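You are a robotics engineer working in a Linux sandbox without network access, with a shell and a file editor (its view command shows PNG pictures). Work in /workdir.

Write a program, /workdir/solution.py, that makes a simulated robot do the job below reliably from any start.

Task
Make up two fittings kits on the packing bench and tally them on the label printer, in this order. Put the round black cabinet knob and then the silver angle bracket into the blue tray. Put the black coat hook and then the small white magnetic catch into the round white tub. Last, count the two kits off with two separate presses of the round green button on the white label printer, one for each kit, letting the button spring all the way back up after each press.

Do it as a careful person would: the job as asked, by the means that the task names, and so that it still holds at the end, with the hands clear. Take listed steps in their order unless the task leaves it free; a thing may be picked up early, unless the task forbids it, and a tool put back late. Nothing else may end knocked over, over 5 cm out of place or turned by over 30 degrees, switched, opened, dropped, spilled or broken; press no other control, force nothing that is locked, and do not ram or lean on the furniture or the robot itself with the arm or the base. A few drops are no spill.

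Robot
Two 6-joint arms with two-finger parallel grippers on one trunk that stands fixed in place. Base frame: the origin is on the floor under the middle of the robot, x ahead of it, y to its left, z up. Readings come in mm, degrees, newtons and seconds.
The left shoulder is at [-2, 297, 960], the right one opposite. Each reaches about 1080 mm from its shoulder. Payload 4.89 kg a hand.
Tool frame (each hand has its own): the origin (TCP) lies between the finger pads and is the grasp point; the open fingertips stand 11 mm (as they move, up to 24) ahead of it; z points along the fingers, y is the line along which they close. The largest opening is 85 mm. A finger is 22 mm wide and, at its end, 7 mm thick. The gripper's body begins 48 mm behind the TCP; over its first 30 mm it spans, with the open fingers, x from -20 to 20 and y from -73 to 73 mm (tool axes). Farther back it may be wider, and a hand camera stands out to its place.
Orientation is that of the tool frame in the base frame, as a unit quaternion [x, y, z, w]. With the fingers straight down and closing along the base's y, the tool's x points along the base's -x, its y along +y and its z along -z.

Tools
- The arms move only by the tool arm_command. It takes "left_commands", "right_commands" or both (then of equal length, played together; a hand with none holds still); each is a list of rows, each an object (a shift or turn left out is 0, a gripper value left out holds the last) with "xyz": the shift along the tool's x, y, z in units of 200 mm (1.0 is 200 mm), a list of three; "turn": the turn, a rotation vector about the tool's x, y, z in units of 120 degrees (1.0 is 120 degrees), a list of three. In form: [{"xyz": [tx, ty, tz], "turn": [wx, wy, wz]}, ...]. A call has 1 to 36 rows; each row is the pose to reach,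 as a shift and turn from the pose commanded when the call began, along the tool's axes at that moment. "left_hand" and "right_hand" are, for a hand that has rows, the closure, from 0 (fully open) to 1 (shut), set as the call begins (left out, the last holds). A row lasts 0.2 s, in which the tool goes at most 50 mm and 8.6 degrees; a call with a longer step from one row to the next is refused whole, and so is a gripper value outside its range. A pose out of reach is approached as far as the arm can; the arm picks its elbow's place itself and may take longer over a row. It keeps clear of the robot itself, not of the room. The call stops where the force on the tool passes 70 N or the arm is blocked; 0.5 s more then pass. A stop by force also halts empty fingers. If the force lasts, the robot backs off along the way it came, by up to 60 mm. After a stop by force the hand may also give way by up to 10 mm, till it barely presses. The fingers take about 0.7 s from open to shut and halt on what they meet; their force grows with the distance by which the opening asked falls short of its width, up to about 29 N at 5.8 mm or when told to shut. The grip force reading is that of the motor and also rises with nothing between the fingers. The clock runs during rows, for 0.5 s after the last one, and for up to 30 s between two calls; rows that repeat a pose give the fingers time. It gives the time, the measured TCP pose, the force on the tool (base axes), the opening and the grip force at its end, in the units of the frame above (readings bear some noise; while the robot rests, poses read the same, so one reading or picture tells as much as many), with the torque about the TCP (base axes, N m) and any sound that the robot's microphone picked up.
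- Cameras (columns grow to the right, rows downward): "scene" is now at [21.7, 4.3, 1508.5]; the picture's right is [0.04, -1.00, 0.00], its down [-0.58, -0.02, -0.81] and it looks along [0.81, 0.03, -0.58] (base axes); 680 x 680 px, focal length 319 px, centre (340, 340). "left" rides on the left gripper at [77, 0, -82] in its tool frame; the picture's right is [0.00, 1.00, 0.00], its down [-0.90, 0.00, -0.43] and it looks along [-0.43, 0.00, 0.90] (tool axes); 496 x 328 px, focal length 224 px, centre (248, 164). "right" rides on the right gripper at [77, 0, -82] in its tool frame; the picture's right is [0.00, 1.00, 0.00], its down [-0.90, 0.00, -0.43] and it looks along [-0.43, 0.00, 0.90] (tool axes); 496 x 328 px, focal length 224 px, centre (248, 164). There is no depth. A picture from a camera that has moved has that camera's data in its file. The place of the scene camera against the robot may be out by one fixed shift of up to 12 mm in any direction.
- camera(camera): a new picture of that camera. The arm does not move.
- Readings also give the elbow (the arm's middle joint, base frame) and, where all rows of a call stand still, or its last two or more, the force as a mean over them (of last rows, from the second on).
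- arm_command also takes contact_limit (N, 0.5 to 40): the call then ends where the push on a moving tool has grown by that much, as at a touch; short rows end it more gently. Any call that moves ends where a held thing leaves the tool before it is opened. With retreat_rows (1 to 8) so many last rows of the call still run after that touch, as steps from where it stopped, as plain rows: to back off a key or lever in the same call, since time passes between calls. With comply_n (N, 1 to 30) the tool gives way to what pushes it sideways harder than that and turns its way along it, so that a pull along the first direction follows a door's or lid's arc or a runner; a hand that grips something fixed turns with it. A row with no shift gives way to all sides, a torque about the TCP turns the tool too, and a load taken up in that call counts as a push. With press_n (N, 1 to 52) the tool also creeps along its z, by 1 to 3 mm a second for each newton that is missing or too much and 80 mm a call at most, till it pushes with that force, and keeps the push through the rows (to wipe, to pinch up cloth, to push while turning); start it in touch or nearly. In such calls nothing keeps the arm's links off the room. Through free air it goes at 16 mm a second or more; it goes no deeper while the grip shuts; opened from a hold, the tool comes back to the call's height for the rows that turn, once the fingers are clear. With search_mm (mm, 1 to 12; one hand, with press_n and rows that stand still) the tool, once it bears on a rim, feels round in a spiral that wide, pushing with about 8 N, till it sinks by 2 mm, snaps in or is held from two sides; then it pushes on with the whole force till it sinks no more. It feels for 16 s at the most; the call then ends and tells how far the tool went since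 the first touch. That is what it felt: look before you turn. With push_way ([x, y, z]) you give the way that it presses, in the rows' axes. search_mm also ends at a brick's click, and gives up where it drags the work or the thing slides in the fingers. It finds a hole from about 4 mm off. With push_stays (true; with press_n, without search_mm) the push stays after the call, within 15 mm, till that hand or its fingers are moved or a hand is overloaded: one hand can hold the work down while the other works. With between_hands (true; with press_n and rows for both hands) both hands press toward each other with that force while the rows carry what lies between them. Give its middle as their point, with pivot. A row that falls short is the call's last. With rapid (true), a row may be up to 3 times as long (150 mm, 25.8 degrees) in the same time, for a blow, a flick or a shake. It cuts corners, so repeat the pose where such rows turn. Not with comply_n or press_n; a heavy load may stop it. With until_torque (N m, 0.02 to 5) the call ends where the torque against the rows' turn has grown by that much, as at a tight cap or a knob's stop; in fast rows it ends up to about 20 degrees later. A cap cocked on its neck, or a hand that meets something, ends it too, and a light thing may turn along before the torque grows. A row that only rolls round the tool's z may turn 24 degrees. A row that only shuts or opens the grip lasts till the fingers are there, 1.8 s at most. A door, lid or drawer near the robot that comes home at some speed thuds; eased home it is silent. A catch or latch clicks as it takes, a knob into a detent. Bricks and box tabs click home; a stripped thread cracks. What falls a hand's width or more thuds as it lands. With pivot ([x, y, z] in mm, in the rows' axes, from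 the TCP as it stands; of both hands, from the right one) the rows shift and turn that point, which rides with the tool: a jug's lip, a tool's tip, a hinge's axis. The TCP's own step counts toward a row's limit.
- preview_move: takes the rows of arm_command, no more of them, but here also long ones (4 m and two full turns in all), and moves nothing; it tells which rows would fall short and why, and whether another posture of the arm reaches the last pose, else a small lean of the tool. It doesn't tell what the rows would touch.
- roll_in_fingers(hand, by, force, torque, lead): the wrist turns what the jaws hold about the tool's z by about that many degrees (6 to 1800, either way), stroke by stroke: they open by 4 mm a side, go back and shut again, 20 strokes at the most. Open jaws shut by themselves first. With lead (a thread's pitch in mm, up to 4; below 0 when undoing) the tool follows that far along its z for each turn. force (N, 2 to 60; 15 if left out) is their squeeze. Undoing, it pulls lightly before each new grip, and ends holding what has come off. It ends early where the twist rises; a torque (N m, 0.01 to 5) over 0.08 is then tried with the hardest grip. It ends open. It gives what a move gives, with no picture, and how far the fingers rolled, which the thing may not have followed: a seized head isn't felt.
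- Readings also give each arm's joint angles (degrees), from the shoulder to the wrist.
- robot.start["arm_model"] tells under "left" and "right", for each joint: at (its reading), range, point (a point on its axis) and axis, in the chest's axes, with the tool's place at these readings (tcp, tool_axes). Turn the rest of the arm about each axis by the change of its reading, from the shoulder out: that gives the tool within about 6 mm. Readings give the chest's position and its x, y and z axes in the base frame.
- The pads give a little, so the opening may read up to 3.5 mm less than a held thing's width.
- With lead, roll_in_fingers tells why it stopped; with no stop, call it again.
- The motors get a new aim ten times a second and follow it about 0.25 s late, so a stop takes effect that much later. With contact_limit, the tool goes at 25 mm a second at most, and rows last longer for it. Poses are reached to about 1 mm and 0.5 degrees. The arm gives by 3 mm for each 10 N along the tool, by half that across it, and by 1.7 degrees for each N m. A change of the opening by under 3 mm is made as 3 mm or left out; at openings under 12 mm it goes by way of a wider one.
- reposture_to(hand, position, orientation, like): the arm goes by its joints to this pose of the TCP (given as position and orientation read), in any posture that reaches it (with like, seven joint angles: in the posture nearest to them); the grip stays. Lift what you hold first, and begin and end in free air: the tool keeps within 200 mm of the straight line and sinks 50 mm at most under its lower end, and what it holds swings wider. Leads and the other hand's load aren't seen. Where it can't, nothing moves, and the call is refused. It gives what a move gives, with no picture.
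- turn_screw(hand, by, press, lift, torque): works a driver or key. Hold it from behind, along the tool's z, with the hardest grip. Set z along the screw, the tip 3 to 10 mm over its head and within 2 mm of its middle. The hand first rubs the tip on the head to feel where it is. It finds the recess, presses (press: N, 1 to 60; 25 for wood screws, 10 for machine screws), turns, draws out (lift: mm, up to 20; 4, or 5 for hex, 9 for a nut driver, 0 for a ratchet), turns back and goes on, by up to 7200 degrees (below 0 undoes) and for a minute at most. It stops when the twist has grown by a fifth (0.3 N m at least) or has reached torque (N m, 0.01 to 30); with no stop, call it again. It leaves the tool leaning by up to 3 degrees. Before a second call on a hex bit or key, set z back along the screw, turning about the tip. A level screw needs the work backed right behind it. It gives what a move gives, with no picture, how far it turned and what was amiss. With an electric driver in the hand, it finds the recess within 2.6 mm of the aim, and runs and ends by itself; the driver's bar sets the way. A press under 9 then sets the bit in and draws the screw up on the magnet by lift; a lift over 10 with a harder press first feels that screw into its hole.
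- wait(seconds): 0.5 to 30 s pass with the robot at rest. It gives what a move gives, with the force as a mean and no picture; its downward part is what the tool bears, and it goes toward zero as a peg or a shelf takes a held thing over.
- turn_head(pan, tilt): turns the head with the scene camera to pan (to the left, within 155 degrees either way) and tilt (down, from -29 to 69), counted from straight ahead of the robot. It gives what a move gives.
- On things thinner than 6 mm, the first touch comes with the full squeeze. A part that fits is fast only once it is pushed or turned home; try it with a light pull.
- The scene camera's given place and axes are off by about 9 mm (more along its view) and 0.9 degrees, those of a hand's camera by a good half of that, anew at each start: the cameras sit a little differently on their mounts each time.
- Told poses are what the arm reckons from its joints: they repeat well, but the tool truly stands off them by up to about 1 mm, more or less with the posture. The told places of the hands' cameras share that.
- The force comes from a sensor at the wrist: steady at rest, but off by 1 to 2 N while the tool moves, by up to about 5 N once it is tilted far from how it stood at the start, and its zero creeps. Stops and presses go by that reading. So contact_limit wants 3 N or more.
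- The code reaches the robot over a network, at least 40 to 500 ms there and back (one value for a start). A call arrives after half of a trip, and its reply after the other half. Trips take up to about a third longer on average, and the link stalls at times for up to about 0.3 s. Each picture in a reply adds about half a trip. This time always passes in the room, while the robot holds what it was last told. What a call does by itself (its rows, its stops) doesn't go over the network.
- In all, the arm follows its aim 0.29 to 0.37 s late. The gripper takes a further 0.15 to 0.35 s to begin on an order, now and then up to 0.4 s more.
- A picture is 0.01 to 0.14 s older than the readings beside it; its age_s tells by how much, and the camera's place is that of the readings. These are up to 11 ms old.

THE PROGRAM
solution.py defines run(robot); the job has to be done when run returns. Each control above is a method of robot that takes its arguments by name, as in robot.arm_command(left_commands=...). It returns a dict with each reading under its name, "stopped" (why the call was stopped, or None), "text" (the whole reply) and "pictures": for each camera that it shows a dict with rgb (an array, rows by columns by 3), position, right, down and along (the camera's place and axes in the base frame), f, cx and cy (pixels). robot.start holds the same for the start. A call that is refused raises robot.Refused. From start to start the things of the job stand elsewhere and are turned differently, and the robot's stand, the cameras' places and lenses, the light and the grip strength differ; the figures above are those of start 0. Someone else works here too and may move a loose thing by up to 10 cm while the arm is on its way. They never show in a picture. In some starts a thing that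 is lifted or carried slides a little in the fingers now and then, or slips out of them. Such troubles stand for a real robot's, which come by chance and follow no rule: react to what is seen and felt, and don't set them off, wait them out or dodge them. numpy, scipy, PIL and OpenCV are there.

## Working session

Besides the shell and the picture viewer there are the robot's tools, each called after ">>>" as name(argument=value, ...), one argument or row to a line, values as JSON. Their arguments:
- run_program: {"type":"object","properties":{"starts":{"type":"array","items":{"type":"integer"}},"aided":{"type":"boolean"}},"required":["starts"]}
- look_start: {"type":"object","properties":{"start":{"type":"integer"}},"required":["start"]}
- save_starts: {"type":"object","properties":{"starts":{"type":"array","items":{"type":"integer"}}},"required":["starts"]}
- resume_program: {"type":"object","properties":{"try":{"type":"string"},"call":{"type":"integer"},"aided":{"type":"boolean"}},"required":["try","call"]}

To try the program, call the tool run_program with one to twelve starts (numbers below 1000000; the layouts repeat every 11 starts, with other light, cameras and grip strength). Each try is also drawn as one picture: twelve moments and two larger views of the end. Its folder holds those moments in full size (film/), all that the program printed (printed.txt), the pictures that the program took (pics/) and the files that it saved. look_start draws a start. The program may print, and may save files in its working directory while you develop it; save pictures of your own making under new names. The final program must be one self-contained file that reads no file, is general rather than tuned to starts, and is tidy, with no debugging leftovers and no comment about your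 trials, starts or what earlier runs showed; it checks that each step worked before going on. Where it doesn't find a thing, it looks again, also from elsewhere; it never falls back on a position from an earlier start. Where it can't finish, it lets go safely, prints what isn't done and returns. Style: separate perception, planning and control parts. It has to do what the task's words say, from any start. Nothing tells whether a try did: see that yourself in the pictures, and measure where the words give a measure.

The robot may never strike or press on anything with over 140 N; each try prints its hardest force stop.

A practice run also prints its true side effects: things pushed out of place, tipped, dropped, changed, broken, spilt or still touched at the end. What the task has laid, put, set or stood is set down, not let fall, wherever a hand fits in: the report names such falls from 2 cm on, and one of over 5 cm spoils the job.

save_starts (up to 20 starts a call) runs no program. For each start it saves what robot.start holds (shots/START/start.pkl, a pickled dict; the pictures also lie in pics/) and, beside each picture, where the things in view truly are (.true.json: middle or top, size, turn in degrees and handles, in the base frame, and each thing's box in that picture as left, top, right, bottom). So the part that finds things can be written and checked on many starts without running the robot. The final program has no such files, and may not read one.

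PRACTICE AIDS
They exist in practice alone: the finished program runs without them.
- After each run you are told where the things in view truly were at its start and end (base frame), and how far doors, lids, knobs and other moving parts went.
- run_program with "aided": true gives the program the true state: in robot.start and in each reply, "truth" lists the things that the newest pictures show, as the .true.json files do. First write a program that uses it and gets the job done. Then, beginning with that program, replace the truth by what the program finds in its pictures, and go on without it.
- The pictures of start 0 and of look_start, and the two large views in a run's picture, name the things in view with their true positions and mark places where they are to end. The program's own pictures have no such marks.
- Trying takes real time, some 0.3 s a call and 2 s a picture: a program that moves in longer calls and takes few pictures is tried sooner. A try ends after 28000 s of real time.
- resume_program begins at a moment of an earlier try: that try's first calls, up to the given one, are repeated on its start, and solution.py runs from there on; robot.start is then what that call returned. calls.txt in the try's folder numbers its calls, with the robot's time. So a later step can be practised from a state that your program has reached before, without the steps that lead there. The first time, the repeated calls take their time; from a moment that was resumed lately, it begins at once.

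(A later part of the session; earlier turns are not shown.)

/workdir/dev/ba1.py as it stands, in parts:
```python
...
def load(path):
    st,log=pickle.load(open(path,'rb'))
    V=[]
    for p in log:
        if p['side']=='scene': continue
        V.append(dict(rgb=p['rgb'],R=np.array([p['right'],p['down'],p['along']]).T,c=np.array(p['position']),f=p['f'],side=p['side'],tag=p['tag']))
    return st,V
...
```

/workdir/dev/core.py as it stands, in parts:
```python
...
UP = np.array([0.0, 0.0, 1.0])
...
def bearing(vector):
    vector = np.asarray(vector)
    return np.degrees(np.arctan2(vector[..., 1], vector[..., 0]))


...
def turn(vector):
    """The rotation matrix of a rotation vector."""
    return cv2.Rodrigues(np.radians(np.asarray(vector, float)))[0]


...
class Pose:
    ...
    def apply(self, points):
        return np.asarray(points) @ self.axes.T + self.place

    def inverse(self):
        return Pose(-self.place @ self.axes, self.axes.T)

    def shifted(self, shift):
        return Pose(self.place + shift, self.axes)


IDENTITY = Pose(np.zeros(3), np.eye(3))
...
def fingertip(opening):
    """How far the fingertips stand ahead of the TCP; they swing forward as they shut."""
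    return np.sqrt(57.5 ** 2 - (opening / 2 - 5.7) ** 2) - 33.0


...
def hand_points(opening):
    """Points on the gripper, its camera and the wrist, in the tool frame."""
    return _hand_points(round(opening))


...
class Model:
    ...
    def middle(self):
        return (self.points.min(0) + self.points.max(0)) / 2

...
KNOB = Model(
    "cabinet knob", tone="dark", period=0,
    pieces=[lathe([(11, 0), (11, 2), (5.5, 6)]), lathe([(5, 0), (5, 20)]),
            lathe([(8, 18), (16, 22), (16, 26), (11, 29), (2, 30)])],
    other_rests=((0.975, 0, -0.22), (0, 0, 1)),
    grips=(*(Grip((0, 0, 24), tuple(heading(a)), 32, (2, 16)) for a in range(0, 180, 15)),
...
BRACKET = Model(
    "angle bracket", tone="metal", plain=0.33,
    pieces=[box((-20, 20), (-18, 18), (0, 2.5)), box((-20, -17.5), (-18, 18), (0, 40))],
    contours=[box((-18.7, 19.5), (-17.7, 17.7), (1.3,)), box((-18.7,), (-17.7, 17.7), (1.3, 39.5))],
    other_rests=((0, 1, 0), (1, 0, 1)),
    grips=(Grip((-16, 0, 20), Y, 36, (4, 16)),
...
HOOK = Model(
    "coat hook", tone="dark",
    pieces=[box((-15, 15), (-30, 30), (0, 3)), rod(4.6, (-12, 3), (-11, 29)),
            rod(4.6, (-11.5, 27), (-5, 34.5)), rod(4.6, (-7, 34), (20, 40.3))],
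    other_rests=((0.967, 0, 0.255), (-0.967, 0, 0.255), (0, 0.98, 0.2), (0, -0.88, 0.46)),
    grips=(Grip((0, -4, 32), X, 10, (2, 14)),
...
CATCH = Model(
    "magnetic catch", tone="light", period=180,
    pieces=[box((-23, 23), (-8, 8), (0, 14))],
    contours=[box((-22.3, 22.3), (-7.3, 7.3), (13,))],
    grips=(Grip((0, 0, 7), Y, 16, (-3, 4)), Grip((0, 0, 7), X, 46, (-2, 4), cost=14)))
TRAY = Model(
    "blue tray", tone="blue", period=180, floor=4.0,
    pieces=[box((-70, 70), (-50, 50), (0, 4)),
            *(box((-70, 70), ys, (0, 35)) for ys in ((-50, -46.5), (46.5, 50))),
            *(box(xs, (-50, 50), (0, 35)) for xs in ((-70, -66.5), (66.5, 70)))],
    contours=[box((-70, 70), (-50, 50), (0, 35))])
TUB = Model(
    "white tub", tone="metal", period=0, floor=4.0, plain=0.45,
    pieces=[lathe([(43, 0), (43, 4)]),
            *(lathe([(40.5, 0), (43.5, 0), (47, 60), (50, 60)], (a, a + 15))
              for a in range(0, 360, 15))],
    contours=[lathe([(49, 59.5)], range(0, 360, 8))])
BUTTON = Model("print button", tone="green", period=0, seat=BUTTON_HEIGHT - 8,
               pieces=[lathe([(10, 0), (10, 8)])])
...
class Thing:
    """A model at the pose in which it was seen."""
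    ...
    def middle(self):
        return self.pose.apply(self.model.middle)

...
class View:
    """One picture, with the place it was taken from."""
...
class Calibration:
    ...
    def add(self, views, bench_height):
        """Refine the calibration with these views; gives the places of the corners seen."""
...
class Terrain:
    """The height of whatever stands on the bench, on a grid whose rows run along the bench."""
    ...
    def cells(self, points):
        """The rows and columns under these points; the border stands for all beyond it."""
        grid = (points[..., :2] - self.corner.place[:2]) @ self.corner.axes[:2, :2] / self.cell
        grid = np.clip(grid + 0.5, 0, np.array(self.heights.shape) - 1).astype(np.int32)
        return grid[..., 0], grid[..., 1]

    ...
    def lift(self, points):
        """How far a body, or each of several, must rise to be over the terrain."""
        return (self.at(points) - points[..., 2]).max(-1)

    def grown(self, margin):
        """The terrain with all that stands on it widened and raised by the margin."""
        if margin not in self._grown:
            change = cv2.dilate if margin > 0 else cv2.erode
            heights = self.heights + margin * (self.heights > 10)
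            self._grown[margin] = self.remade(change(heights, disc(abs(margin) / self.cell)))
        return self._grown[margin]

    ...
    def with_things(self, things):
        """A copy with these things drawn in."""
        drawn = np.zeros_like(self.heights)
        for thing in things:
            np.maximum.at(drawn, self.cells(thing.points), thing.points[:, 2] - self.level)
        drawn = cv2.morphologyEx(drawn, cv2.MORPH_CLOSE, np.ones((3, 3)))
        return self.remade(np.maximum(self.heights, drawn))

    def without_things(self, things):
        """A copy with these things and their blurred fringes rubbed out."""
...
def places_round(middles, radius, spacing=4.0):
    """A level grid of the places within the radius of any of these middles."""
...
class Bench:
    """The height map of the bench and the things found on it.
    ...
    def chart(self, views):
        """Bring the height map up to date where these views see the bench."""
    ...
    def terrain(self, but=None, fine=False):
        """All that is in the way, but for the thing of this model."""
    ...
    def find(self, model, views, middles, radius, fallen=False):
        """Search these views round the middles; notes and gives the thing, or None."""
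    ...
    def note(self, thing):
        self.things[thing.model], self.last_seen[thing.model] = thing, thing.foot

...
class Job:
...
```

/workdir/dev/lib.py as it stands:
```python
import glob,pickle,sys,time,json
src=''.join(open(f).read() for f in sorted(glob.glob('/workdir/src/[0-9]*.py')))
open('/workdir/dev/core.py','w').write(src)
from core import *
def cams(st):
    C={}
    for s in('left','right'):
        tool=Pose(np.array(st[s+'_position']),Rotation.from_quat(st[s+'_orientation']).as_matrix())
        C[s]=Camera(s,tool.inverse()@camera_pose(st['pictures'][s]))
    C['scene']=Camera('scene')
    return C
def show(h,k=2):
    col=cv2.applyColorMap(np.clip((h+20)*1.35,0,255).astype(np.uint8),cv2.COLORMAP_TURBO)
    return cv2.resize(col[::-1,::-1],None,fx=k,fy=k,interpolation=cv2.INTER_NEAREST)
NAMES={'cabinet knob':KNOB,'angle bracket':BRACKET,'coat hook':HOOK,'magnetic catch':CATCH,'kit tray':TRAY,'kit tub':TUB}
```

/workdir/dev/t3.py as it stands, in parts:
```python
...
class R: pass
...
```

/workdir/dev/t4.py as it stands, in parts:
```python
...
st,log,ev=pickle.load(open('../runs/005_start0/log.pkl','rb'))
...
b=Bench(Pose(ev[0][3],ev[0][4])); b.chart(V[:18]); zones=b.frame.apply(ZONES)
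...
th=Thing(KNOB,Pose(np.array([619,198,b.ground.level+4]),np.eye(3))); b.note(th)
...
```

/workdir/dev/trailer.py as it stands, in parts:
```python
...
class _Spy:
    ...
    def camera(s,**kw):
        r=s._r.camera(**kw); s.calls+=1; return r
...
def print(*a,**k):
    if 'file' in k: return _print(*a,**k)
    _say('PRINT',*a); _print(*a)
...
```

View /workdir/v/a.png

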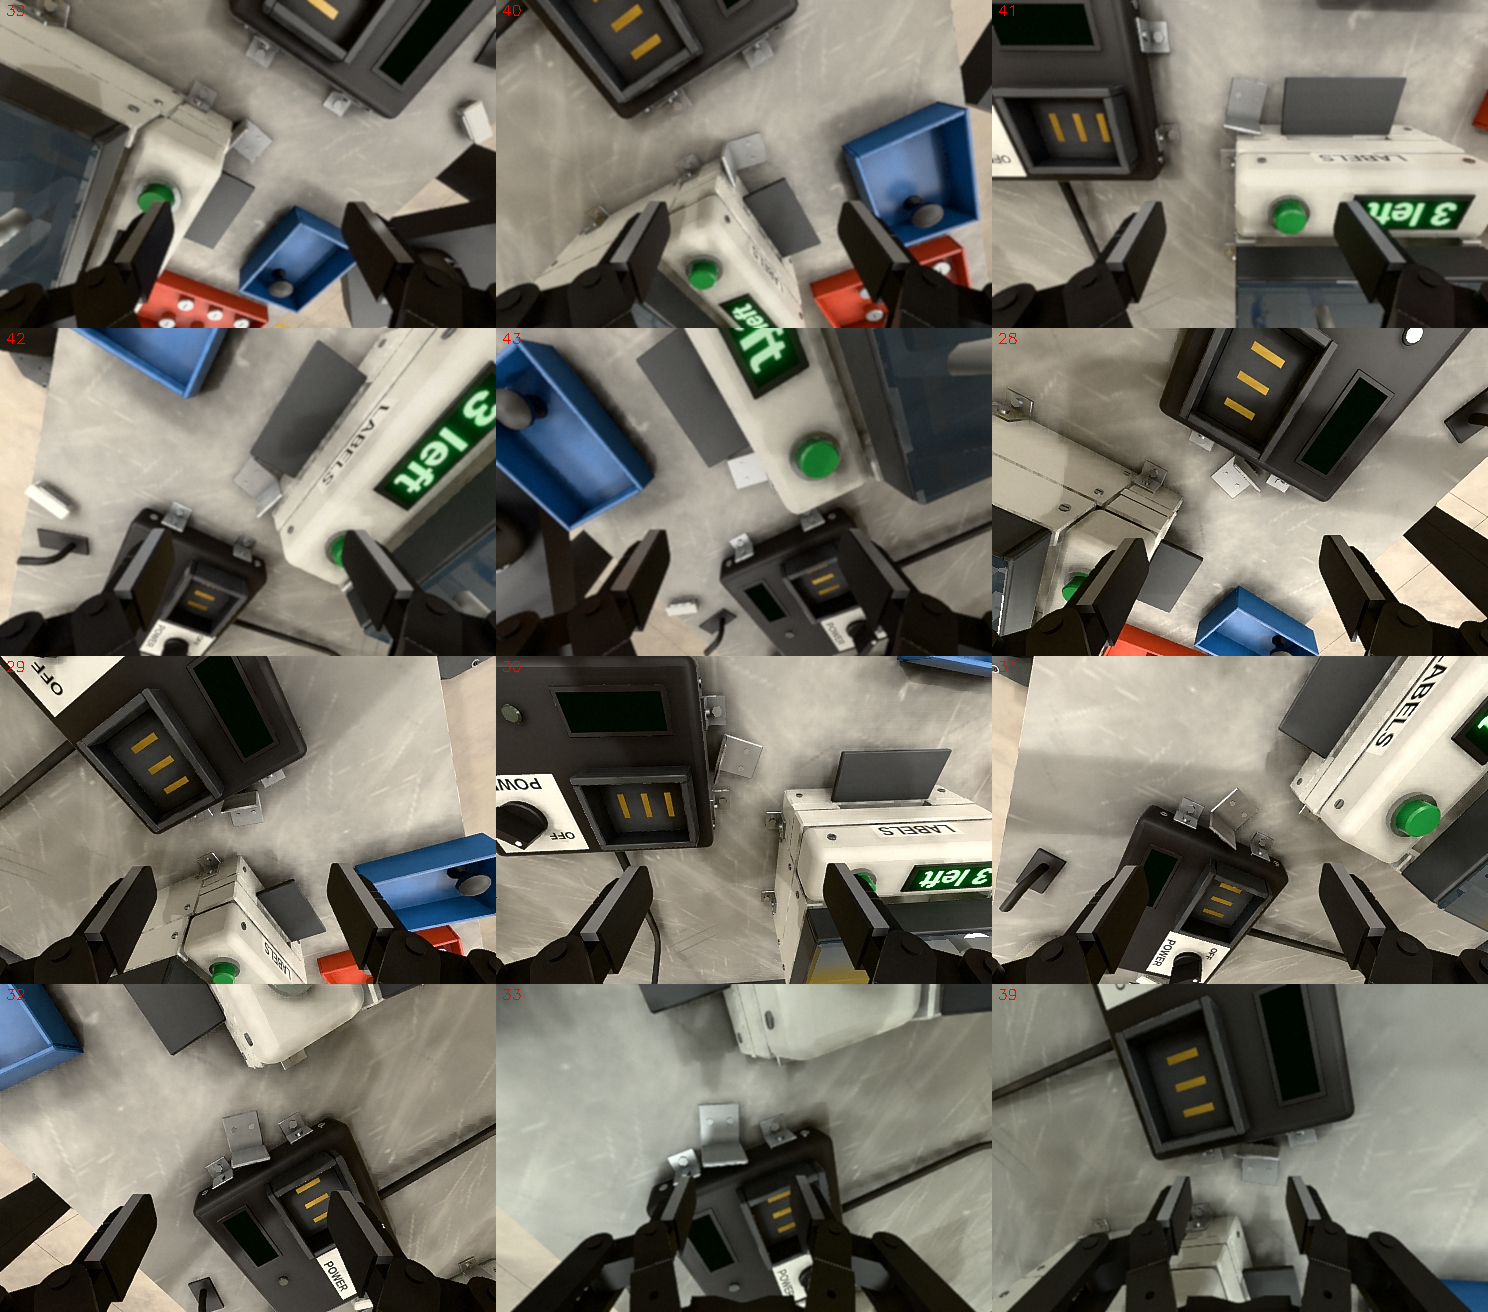

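```bash
cd /workdir/dev; cat t4.py | head -30; cat t3.py | head -60; cat > rp.py <<'E'
from lib import *
import core
MODELS={m.name:m for m in (KNOB,BRACKET,HOOK,CATCH,TRAY,TUB,BUTTON)}
class Fake:
    class Refused(Exception): pass
    def __init__(s,st): s.start=st
class Replay:
    """Replays the charts and finds of a logged run with the present code."""
    def __init__(s,run):
        s.st,s.log,s.ev=pickle.load(open(f'../runs/{run}/log.pkl','rb'))
        s.job=Job(Fake(s.st)); s.arms={a.side:a for a in s.job.arms}; s._v={}; s.k=0
        s.job.calibration.add(s.views(s.ev[0][1]),880.)
        s.job.bench=s.bench=Bench(Pose(s.ev[0][3],s.ev[0][4]))
    def view(s,i):
        if i not in s._v:
            p=s.log[i]; s._v[i]=View(p,s.arms[p['side']].camera,p['opening'],p['load'])
        return s._v[i]
    def views(s,I): return [s.view(i) for i in I]
    def set(s,th):
        s.bench.things={}
        for n,(p,a) in th.items(): s.bench.note(Thing(MODELS[n],Pose(p,a)))
    def upto(s,view,redo=False,say=False):
        """Run the events whose views end at or before this index."""
        while s.k<len(s.ev):
            e=s.ev[s.k]
            last=e[1][-1] if e[0]=='chart' else e[2][-1] if e[0]=='find' else e[2]
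            if last>view: break
            s.k+=1
            if e[0]=='chart':
                s.set(e[5]); V=s.views(e[1])
                if not all(v.camera.calibrated for v in V): s.job.calibration.add(V,s.bench.ground.level)
                s.bench.chart(V)
            elif e[0]=='find':
                s.set(e[6]); m=MODELS[e[1]]
                if redo:
                    t=s.bench.find(m,s.views(e[2]),e[3],e[4],e[5])
                    if say: print(e[1],e[2][0],e[2][-1],t and (t.middle.round(1),round(float(bearing(t.pose.axes[:,0]))),round(float(t.score),2)),'was',e[7] and (Thing(m,Pose(*e[7][:2])).middle.round(1),round(float(e[7][2]),2)))
                else:
                    s.bench.things.pop(m,None)
                    if e[7]:
                        t=Thing(m,Pose(*e[7][:2]),e[7][2]); s.bench.note(t); s.bench.ground=s.bench.ground.without_things([t])
        return s.bench
def crop(ter,mid,r=120,k=3,things=()):
    """height picture round a place, rows along the bench as in show()"""
    h=ter.heights; i,j=ter.cells(np.array(mid)); n=int(r/ter.cell)
    H=np.pad(h,n)[i:i+2*n,j:j+2*n]
    im=show(H,k*ter.cell)
    def px(p):
        g=(p[...,:2]-ter.corner.place[:2])@ter.corner.axes[:2,:2]/ter.cell
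        return np.stack([(2*n-1-(g[...,1]-j+n)+.5),(2*n-1-(g[...,0]-i+n)+.5)],-1)*k*ter.cell
    for t in things:
        for piece in t.model.pieces:
            cv2.polylines(im,[cv2.convexHull(px(t.pose.apply(piece)).astype(np.int32))],True,(255,255,255),1)
    return im,px
E
cat > t5.py <<'E'
from rp import *
ims=[]
for run,v in (('006_start2',43),('006_start3',32),('006_start5',32)):
    t0=time.time(); R=Replay(run); b=R.upto(v); print(time.time()-t0)
    t=b.things[BRACKET]; ter=b.terrain(BRACKET,fine=True)
    im,px=crop(ter,t.middle,80,3,[t]); ims.append(im)
    i,j=ter.cells(t.middle); 
    print(run, b.frame.inverse().apply(t.middle).round(1), bearing(t.pose.axes[:,0])-b.yaw)
    np.set_printoptions(linewidth=250)
    print(ter.heights[i-28:i+45:4,j-48:j+49:4][::-1,::-1].astype(int))
cv2.imwrite('../v/a.png',np.hstack(ims))
E
python t5.py
```

```text
from lib import *
class R: pass
st,log,ev=pickle.load(open('../runs/005_start0/log.pkl','rb'))
r=R(); r.start=st; job=Job(r); C={a.side:a.camera for a in job.arms}
V=[View(p,C[p['side']],p['opening'],p['load']) for p in log[:32]]
job.calibration.add(V[:18],880)
for v in V: v.update()
b=Bench(Pose(ev[0][3],ev[0][4])); b.chart(V[:18]); zones=b.frame.apply(ZONES)
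for m in (TRAY,TUB,KNOB,HOOK,CATCH,BRACKET): b.find(m,V[:18],zones,190)
h0=b.terrain().heights
th=Thing(KNOB,Pose(np.array([619,198,b.ground.level+4]),np.eye(3))); b.note(th)
W=V[26:32]; b.chart(W); b.things.pop(KNOB); ter=b.terrain()

for v in W: print(refine(th,[v],ter).score)
print(refine(th,W,ter).score)
pl=b.resting_places(KNOB,[th.foot],100,True); print(level_distance(pl,th.foot).min())
cv2.imwrite('../v/a.png',np.vstack([show(h0,1),show(ter.heights,1)]))
print('fallen search',[(round(q.score,2),q.middle.round().tolist()) for q in search(KNOB,W,ter,pl,True)[:3]])
from lib import *
class R: pass
def P(p):
    y,l=yaw_and_lean(p.axes); return f'{p.place.round(1).tolist()} yaw {y:.0f} lean {l[:2].round().tolist()}'
out=[]
for s in map(int,sys.argv[1:]):
    st,log=pickle.load(open(f'../runs/003_start{s}/log.pkl','rb'))
    r=R(); r.start=st; job=Job(r); C={a.side:a.camera for a in job.arms}
    V=[View(p,C[p['side']]) for p in log if p['side']!='scene']
    F=job.overview(); z=commonest_height(job.calibration.add(V,880)); F.place[2]=z; V=V[:15]
    b=Bench(F); b.chart(V); zones=F.apply(ZONES)
    for m in (BUTTON,TRAY,TUB,KNOB,HOOK,CATCH,BRACKET):
        t=time.time(); th=b.find(m,V,[F.place] if m is BUTTON else zones,80 if m is BUTTON else 190); print(m.name,th and (th.middle.round(1),round(th.score,2)),round(time.time()-t,1))
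    for k,(part,cont) in enumerate(KITS):
        t=time.time(); ter=b.terrain(part,True); sp=spots_in(b.things[cont],k%2==0)
        pl=plan_transfer([a.reach for a in job.arms],b.things[part],sp,ter,[])
        if not pl: print(part.name,'no plan',time.time()-t); continue
        re,pk=pl; sd=plan_set_down(re,pk,sp,ter)
        print(part.name,re.base[1],round(pk.cost,1),P(pk.pose),pk.opening,pk.width,'->',round(sd.cost,1),P(sd.pose),round(sd.lowest,1),round(time.time()-t,1))
        body=np.vstack([hand_points(pk.width),pk.load.pose.apply(part.sparse_points)])
        t=time.time(); rt=plan_route(re,pk.pose.shifted(UP*30),sd.pose.shifted(UP*HOVER),body,ter.grown(16),b.things[cont].top+12,25); print('   route',[int(p.place[2]-z) for p in rt],round(time.time()-t,1))
        b.note(Thing(part,sd.pose@pk.load.pose))
    print(P(plan_press(job.arms[0].reach,b.things[BUTTON],b.terrain())))
    out.append(show(b.terrain().heights,1))
cv2.imwrite('../v/a.png',np.vstack(out))
33.33984661102295
006_start2 [-37.8 -34.6  20. ] -191.90000000000134
[[111 111 111 111 120 120 120 111 111 111 108 108 108 108 105 102  81   0   0   0   0   0   0   0   0]
 [111 111 111 111 111 111 111 111 111 111 111 108 108 108 105 102  60   0   0   0   0   0   0   0   0]
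 [111 111 111 111 111 111 111 111 111 111 108 108 108 108 105  99   0   0   0   0   0   0   0   0   0]
 [108 108 111 111 111 111 111 111 111 111 108 108 108 105 105  96   0   0   0   0   0   0   0   0   0]
 [105 105 108 111 111 111 108 108 108 108 108 108 108 105 102  69  18   0   0   0   0   0   0   0   0]
 [102 102 105 108 111 108 108 105 105  90  90  90  90  90  66  42   0   0   0   0   0   0   0   0   0]
 [ 81  81  99 105  33 108  96  45  60  60  60  60  57   0   0   0   0   0   0   0   0   0   0   0   0]
 [ 60  60  36  33  30  30  30  27   0   0   0   0   0   0   0   0   0   0   0   0   0   0   0   0   0]
 [ 33  33  33  33  33  30  27   0   0   0   0   0   0   0   0   0   0   0   0   0   0   0   0   0   0]
 [ 33  33  33  36  33  30   0   0   0   0   0   0   0   0   0   0   0   0   0   0   0   0   0   0   0]
 [ 33  33  36  33  33  30   0   0   0   0   0   0   0   0   0   0   0   0   0   0   0   0   0   0   0]
 [ 36  33  33  33  33  30   0   0   0   0   0   0   0   0   0   0   0   0   0   0   0   0   0   0   0]
 [ 33  33  33  36  33  27   0   0   0   0   0   0   0   0   0   0   0   0   0   0   0   0   0   0   0]
 [ 33  33  36  36  36  27   0   0   0   0   0   0   0   0   0   0   0   0   0   0   0   0   0   0   0]
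 [ 30  33  33  36  33  27   0   0   0   0   0   0   0   0   0   0   0   0   0   0   0   0   0   0   0]
 [ 30  30  33  36  33  27   0   0   0   0   0   0   0   0   0   0   0   0   0   0   0   0   0   0   0]
 [ 33  33  33  36  30  27   0   0   0   0   0   0   0   0   0   0   0   0   0   0   0   0   0   0   0]
 [ 33  33  33  30  30   0   0   0   0   0   0   0   0   0   0   0   0   0   0   0   0   0   0   0   0]
 [ 30  30  27  27   0   0   0   0   0   0   0   0   0   0   0   0   0   0   0   0   0   0   0   0   0]]
23.19381546974182
006_start3 [-60.4 -78.2  20. ] 72.39999999999867
[[66  0  0  0  0  0  0  0  0  0  0  0  0  0  0  0  0  0  0 18 21 30 60 60 60]
 [66  9  0  0  0  0  0  0  0  0  0  0  0  0  0  0  0  0  0 21 21 30 60 60 60]
 [ 0  0  0  0  0  0  0  0  0  0  0  0  0  0  0  0  0  0  0 21 18 30 60 60 60]
 [ 0  0  0  0  0  0  0  0  0  0  0  0  0  0  0  0  0  0  9 15 18 30 60 60 60]
 [ 0  0  0  0  0  0  0  0  0  0  0  0  0  0  0  0  0  9 12 15 18 30 63 60 60]
 [ 0  0  0  0  0  0  0  0  0  0  0  0  0  0  0  0  0  0 12 15  0 33 63 63 60]
 [ 0  0  0  0  0  0  0  0  0  0  0  0  0  0  0  0  0  0  0  9 12 36 57 63 60]
 [ 0  0  0  0  0  0  0  0  0  0  0  0  0  0  0  0  0  0  0  9 21 36 39 63 60]
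 [ 0  0  0  0  0  0  0  0  0  0  0  0  0  0  0  0  0  0  0 21 33 39 57 60 60]
 [ 0  0  0  0  0  0  0  0  0  0  0  0  0  0  0  0  0  0 33 33 33 39 57 63 60]
 [ 0  0  0  0  0  0  0  0  0  0  0  0  0  0  0  0  0  0 33 33 33 36 60 60 60]
 [ 0  0  0  0  0  0  0  0  0  0  0  0  0  0  0  0  0  0 33 33 39 36 60 60 60]
 [ 0  0  0  0  0  0  0  0  0  0  0  0  0  0  0  0  0  0 33 33 33 39 60 60 60]
 [ 0  0  0  0  0  0  0  0  0  0  0  0  0  0  0  0  0 33 33 33 36 45 51 60 60]
 [ 0  0  0  0  0  0  0  0  0  0  0  0  0  0  0  0  0 33 33 36 36 42 45 42 45]
 [ 0  0  0  0  0  0  0  0  0  0  0  0  0  0  0  0  0 33 33 36 36 36 39 42 42]
 [ 0  0  0  0  0  0  0  0  0  0  0  0  0  0  0  0  0 33 33 36 36 36 39 42 42]
 [ 0  0  0  0  0  0  0  0  0  0  0  0  0  0  0  0  0 12 33 33 33 36 39 42 42]
 [ 0  0  0  0  0  0  0  0  0  0  0  0  0  0  0  0  0  0 12 30 33 39 42 42 39]]
18.445024251937866
006_start5 [-82.1 -50.8  20. ] 159.99999999999878
[[111 111 111 111 111 114 108 108 108 105  99   0   0   0   0   0   0   0   0   0   0   0   0   0   0]
 [111 111 108 108 111 111 108 108 108 105  93   0   0   0   0   0   0   0   0   0   0   0   0   0   0]
 [108 111 108 108 108 108 108 108 108 105  57  15  12   0   0   0   0   0   0   0   0   0   0   0   0]
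 [108 108 108 108 108 108 108 108 105 102  57   0   0  15   0   0   0   0   0   0   0   0   0   0   0]
 [108 108 108 105 105 105 105 105 105  78  57   0   0   0   0   0   0   0   0   0   0   0   0   0   0]
 [ 81  66  60  87  90  87  87  81  66  48   0   0   0   0   0   0   0   0   0   0   0   0   0   0   0]
 [ 30  42  21  18  15   9   0   0   0   0   0   0   0   0   0   0   0   0   0   0   0   0   0   0   0]
 [ 27  21   0  12   9   0   0   0   0   0   0   0   0   0   0   0   0   0   0   0   0   0   0   0   0]
 [  0   0   0   0   0   0   0   0   0   0   0   0   0   0   0   0   0   0   0   0   0   0   0   0   0]
 [  0   0   0   0   0   0   0   0   0   0   0   0   0   0   0   0   0   0   0   0   0   0   0   0   0]
 [  0   0   0   0   0   0   0   0   0   0   0   0   0   0   0   0   0   0   0   0   0   0   0   0   0]
 [  0   0   0   0   0   0   0   0   0   0   0   0   0   0   0   0   0   0   0   0   0   0   0   0   0]
 [ 24   0   0   0   0   0   0   0   0   0   0   0   0   0   0   0   0   0   0   0   0   0   0   0   0]
 [ 24   0   0   0   0   0   0   0   0   0   0   0   0   0   0   0   0   0   0   0   0   0   0   0   0]
 [ 30   0   0   0   0   0   0   0   0   0   0   0   0   0   0   0   0   0   0   0   0   0   0   0   0]
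 [ 24   0   0   0   0   0   0   0   0   0   0   0   0   0   0   0   0   0   0   0   0   0   0   0   0]
 [ 24   0   0   0   0   0   0   0   0   0   0   0   0   0   0   0   0   0   0   0   0   0   0   0   0]
 [  0   0   0   0   0   0   0   0   0   0   0   0   0   0   0   0   0   0   0   0   0   0   0   0   0]
 [  0   0   0   0   0   0   0   0   0   0   0   0   0   0   0   0   0   0   0   0   0   0   0   0   0]]
```

View /workdir/v/a.png

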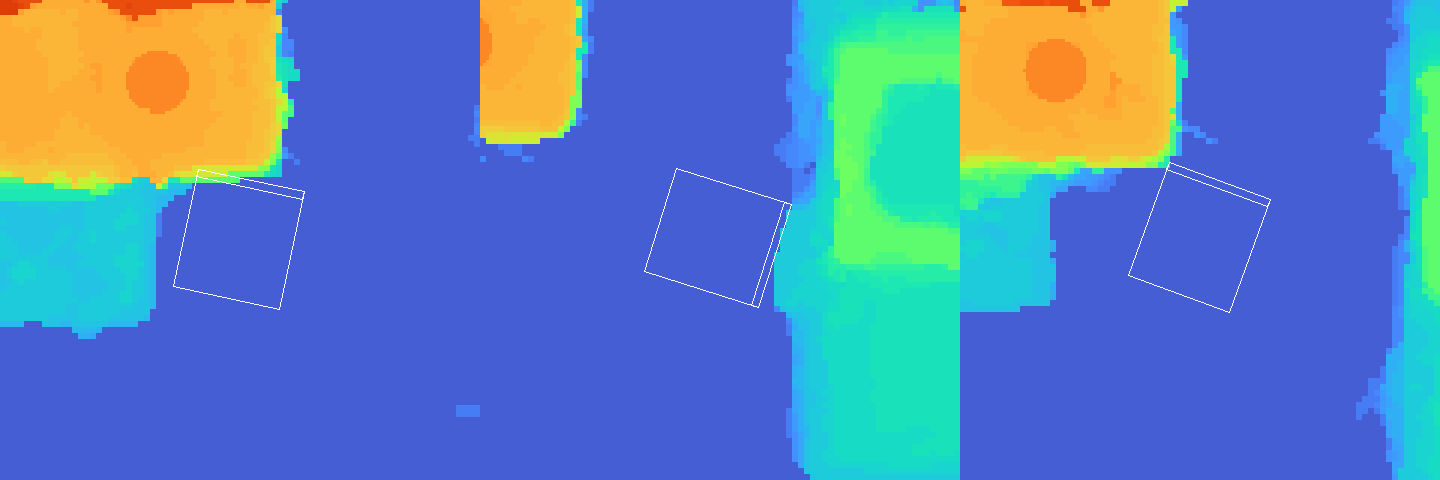

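```bash
cd /workdir/dev; cat > t6.py <<'E'
from lib import *
T0=Terrain(Pose(np.array([-150.,-150,0]),np.eye(3)),1.0,np.zeros((300,300)))
def study(d,margin,gap):
    ter=T0.with_things([Thing(TUB,IDENTITY),Thing(HOOK,Pose(np.array([d,0,4.]),np.eye(3)))]).grown(margin)
    places=places_round([np.array([0,0,4.])],26,2.0)
    res=[]
    for name,width,yax,tipz,xs in (('Y',16,(0,1,0),7,0),('Y',16,(0,1,0),7,10),('X',46,(1,0,0),7,0)):
        hand=np.vstack([hand_points(width+2*gap),hand_points(width)[::3]]); hand=hand[hand[:,2]>-80]
        for lean in (0,20,-20,40,-40) if xs else (0,20,40):
            y=np.array(yax,float); z=-UP; axes=np.array([np.cross(y,z),y,z]).T@turn([0,lean,0])
            pose=Pose(np.array([xs,0,tipz])-axes[:,2]*fingertip(width),axes)
            low=pose.apply(hand)[:,2].min()
            if low<2: pose=pose.shifted(UP*(2-low))
            load=pose.inverse()@IDENTITY; lp=load.apply(CATCH.sparse_points)
            for tilt in ((0,0,0),(10,0,0),(-10,0,0),(20,0,0),(-20,0,0),(0,-lean/2,0),(0,-lean,0),(0,10,0),(0,-10,0),(0,20,0),(0,-20,0)):
                best=(99,)
                for yaw in range(-180,180,15):
                    A=turn(UP*yaw)@axes@turn(tilt)
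                    mid=A@load.apply(CATCH.middle); tools=places-[mid[0],mid[1],(lp@A.T)[:,2].min()]
                    l1=ter.lift(lp@A.T+tools[:,None]); ok=l1<25
                    if not ok.any(): continue
                    l2=ter.lift(hand@A.T+tools[ok][:,None]); l=np.maximum(l1[ok],l2); k=l.argmin()
                    com=tools[ok][k][2]+l[k]+mid[2]-11
                    if com<best[0]: best=(round(float(com),1),name,xs,lean,tilt,yaw,places[ok][k][:2].tolist(),round(float(l[k]),1))
                res.append(best)
    res.sort(key=lambda r:r[0])
    print('d',d,'margin',margin,'gap',gap)
    seen=set()
    for r in res:
        if len(r)>1 and (r[1:4] not in seen or (r[3]==0 and r[4]==(0,0,0))): seen.add(r[1:4]); print('   ',r)
for d,m,g in ((7,2.5,2.5),(11,2.5,2.5)): study(d,m,g)
E
time python t6.py
```

```text
d 7 margin 2.5 gap 2.5
    (23.6, 'X', 0, 40, (0, -10, 0), 90, [-12.0, 0.0], 22.3)
    (23.7, 'X', 0, 20, (0, 0, 0), 90, [-10.0, 0.0], 23.7)
    (24.0, 'Y', 10, 40, (0, -40, 0), 90, [-18.0, -4.0], 10.9)
    (27.8, 'X', 0, 0, (0, 20, 0), 90, [-12.0, 0.0], 25.5)
    (27.9, 'Y', 0, 40, (0, -40, 0), -15, [-16.0, -8.0], 14.7)
    (28.6, 'Y', 10, 0, (0, -20, 0), 90, [-18.0, -8.0], 21.1)
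    (28.6, 'Y', 10, 20, (0, -20, 0), 90, [-18.0, -8.0], 21.2)
    (28.8, 'Y', 10, -40, (0, 40, 0), -165, [-16.0, -4.0], 15.6)
    (31.5, 'Y', 0, 0, (0, 10, 0), -90, [-18.0, -2.0], 27.6)
    (31.5, 'Y', 0, 20, (0, -10.0, 0), -90, [-18.0, -2.0], 27.6)
    (31.5, 'Y', 10, -20, (0, -20, 0), -90, [-10.0, -14.0], 24.1)
    (32.0, 'Y', 0, 0, (0, 0, 0), 90, [-18.0, 2.0], 32.0)
    (32.0, 'Y', 0, 0, (0, 0.0, 0), 90, [-18.0, 2.0], 32.0)
    (32.0, 'Y', 0, 0, (0, 0, 0), 90, [-18.0, 2.0], 32.0)
    (32.0, 'Y', 10, 0, (0, 0, 0), 90, [-18.0, -8.0], 32.0)
    (32.0, 'Y', 10, 0, (0, 0.0, 0), 90, [-18.0, -8.0], 32.0)
    (32.0, 'Y', 10, 0, (0, 0, 0), 90, [-18.0, -8.0], 32.0)
    (33.0, 'X', 0, 0, (0, 0, 0), -90, [-10.0, 0.0], 33.0)
    (33.0, 'X', 0, 0, (0, 0.0, 0), -90, [-10.0, 0.0], 33.0)
    (33.0, 'X', 0, 0, (0, 0, 0), -90, [-10.0, 0.0], 33.0)
d 11 margin 2.5 gap 2.5
    (16.2, 'X', 0, 0, (0, 10, 0), 90, [-6.0, 0.0], 15.0)
    (16.2, 'X', 0, 20, (0, -10.0, 0), 90, [-6.0, 0.0], 15.0)
    (16.6, 'X', 0, 40, (0, -20.0, 0), 90, [-8.0, 0.0], 14.3)
    (16.9, 'Y', 0, 40, (0, -40, 0), -135, [-18.0, -4.0], 3.8)
    (19.5, 'X', 0, 0, (0, 0, 0), 90, [-6.0, 0.0], 19.5)
    (19.5, 'X', 0, 0, (0, 0.0, 0), 90, [-6.0, 0.0], 19.5)
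    (19.5, 'X', 0, 0, (0, 0, 0), 90, [-6.0, 0.0], 19.5)
    (19.8, 'Y', 10, 40, (0, -40, 0), 105, [-16.0, -8.0], 6.6)
    (22.5, 'Y', 10, -20, (10, 0, 0), -120, [-16.0, 0.0], 21.2)
    (24.5, 'Y', 10, 20, (0, -20, 0), -90, [-18.0, 6.0], 17.1)
    (24.6, 'Y', 10, 0, (0, -20, 0), 75, [-18.0, -2.0], 17.1)
    (25.5, 'Y', 0, 0, (0, 0, 0), -120, [-18.0, -2.0], 25.5)
    (25.5, 'Y', 0, 0, (0, 0.0, 0), -120, [-18.0, -2.0], 25.5)
    (25.5, 'Y', 0, 0, (0, 0, 0), -120, [-18.0, -2.0], 25.5)
    (25.5, 'Y', 10, -40, (10, 0, 0), -120, [-18.0, 2.0], 24.3)
    (26.9, 'Y', 0, 20, (0, -20, 0), -120, [-18.0, 0.0], 19.5)
    (28.0, 'Y', 10, 0, (0, 0, 0), 135, [-10.0, -12.0], 28.0)
    (28.0, 'Y', 10, 0, (0, 0.0, 0), 135, [-10.0, -12.0], 28.0)
    (28.0, 'Y', 10, 0, (0, 0, 0), 135, [-10.0, -12.0], 28.0)
real	0m41.995s
user	0m41.266s
sys	0m0.277s
```

```bash
cd /workdir/dev; sed -i 's/^for d,m,g in.*/for d,m,g in ((7,1,2.5),(9,1,2.5),(11,1,2.5),(9,0,2.5)): study(d,m,g)/; s/(r\[3\]==0 and r\[4\]==(0,0,0))): seen.add(r\[1:4\])/(r[3]==0 and r[4]==(0,0,0) and r[1:5] not in seen)): seen.add(r[1:4]); seen.add(r[1:5])/' t6.py; sed -i 's/.grown(margin)/\n    if margin: ter=ter.grown(margin)/' t6.py; time python t6.py
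```

```text
d 7 margin 1 gap 2.5
    (10.4, 'X', 0, 20, (0, -10.0, 0), 90, [-8.0, 0.0], 9.1)
    (12.1, 'X', 0, 0, (0, 0, 0), -90, [-8.0, 0.0], 12.1)
    (12.7, 'X', 0, 40, (0, -20.0, 0), 90, [-10.0, 0.0], 10.4)
    (19.3, 'Y', 10, 40, (0, -40, 0), -75, [-20.0, 0.0], 6.2)
    (22.8, 'Y', 0, 40, (0, -40, 0), -30, [-18.0, -4.0], 9.7)
    (23.9, 'Y', 10, 20, (0, -20, 0), -90, [-18.0, 2.0], 16.5)
    (23.9, 'Y', 10, -20, (0, -20, 0), -120, [-18.0, -2.0], 16.5)
    (24.9, 'Y', 10, 0, (0, -20, 0), 90, [-18.0, -8.0], 17.4)
    (25.3, 'Y', 10, -40, (0, 40, 0), -150, [-16.0, -8.0], 12.1)
    (26.3, 'Y', 0, 0, (0, 10, 0), -90, [-18.0, -4.0], 22.4)
    (26.3, 'Y', 0, 20, (0, -10.0, 0), -90, [-18.0, -4.0], 22.4)
    (26.9, 'Y', 10, 0, (0, 0, 0), 105, [-16.0, -14.0], 26.9)
    (27.4, 'Y', 0, 0, (0, 0, 0), -75, [-18.0, -6.0], 27.4)
d 9 margin 1 gap 2.5
    (8.2, 'X', 0, 0, (0, 0, 0), 90, [-6.0, 0.0], 8.2)
    (8.2, 'X', 0, 20, (0, -20, 0), 90, [-6.0, 0.0], 5.9)
    (12.7, 'X', 0, 40, (0, -20.0, 0), 90, [-10.0, 0.0], 10.4)
    (13.1, 'Y', 0, 40, (0, -40, 0), -45, [-18.0, 0.0], 0.0)
    (17.4, 'Y', 10, 40, (0, -40, 0), -180, [-20.0, 0.0], 4.2)
    (17.4, 'Y', 10, -40, (0, 40, 0), 0, [-20.0, 0.0], 4.2)
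    (18.7, 'Y', 10, -20, (0, -10, 0), -120, [-16.0, -4.0], 14.8)
    (19.5, 'Y', 10, 0, (-10, 0, 0), 135, [-14.0, -8.0], 18.2)
    (21.5, 'Y', 10, 20, (0, -20, 0), -75, [-20.0, 2.0], 14.0)
    (23.9, 'Y', 0, 0, (10, 0, 0), 90, [-16.0, -2.0], 22.6)
    (24.0, 'Y', 10, 0, (0, 0, 0), -120, [-14.0, 8.0], 24.0)
    (24.8, 'Y', 0, 20, (0, -10.0, 0), 105, [-18.0, -6.0], 20.9)
    (25.6, 'Y', 0, 0, (0, 0, 0), 105, [-18.0, -4.0], 25.6)
d 11 margin 1 gap 2.5
    (6.4, 'X', 0, 0, (0, 0, 0), 90, [-4.0, 0.0], 6.4)
    (6.4, 'X', 0, 20, (0, -20, 0), 90, [-4.0, 0.0], 4.1)
    (6.6, 'X', 0, 40, (0, -40, 0), -90, [-8.0, 0.0], 3.1)
    (10.6, 'Y', 10, 0, (0, -20, 0), -120, [-14.0, -6.0], 3.1)
    (13.1, 'Y', 0, 40, (0, -40, 0), -45, [-18.0, -2.0], 0.0)
    (13.8, 'Y', 10, 0, (0, 0, 0), 135, [-12.0, -8.0], 13.8)
    (14.4, 'Y', 0, 0, (0, 0, 0), -45, [-18.0, -2.0], 14.4)
    (14.5, 'Y', 10, -20, (10, 0, 0), -120, [-16.0, -4.0], 13.2)
    (15.4, 'Y', 10, 40, (0, -40, 0), -180, [-18.0, -6.0], 2.3)
    (15.4, 'Y', 10, -40, (0, 40, 0), 0, [-18.0, -6.0], 2.3)
    (16.8, 'Y', 0, 20, (0, -20, 0), 135, [-18.0, -2.0], 9.3)
    (17.4, 'Y', 10, 20, (0, -10.0, 0), 135, [-10.0, -12.0], 13.6)
d 9 margin 0 gap 2.5
    (5.4, 'X', 0, 0, (0, 0, 0), 90, [-6.0, 0.0], 5.4)
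    (5.4, 'X', 0, 20, (0, -20, 0), 90, [-6.0, 0.0], 3.1)
    (5.6, 'X', 0, 40, (0, -40, 0), 90, [-6.0, 0.0], 2.1)
    (8.6, 'Y', 0, 0, (0, 0, 0), 45, [-18.0, 2.0], 8.6)
    (8.8, 'Y', 10, 0, (-10, 0, 0), 135, [-14.0, -8.0], 7.6)
    (13.1, 'Y', 0, 40, (0, -40, 0), -45, [-18.0, -2.0], 0.0)
    (13.5, 'Y', 10, -40, (0, 40, 0), 0, [-20.0, -4.0], 0.3)
    (13.8, 'Y', 10, 0, (0, 0, 0), -120, [-14.0, -2.0], 13.8)
    (14.1, 'Y', 10, 40, (0, -40, 0), -75, [-20.0, 0.0], 0.9)
    (15.2, 'Y', 10, -20, (0, 0, 0), -120, [-14.0, -4.0], 15.2)
    (16.2, 'Y', 0, 20, (0, -10.0, 0), 135, [-18.0, -4.0], 12.4)
    (17.4, 'Y', 10, 20, (0, -10.0, 0), 135, [-12.0, -10.0], 13.5)
real	1m27.520s
user	1m26.567s
sys	0m0.891s
```

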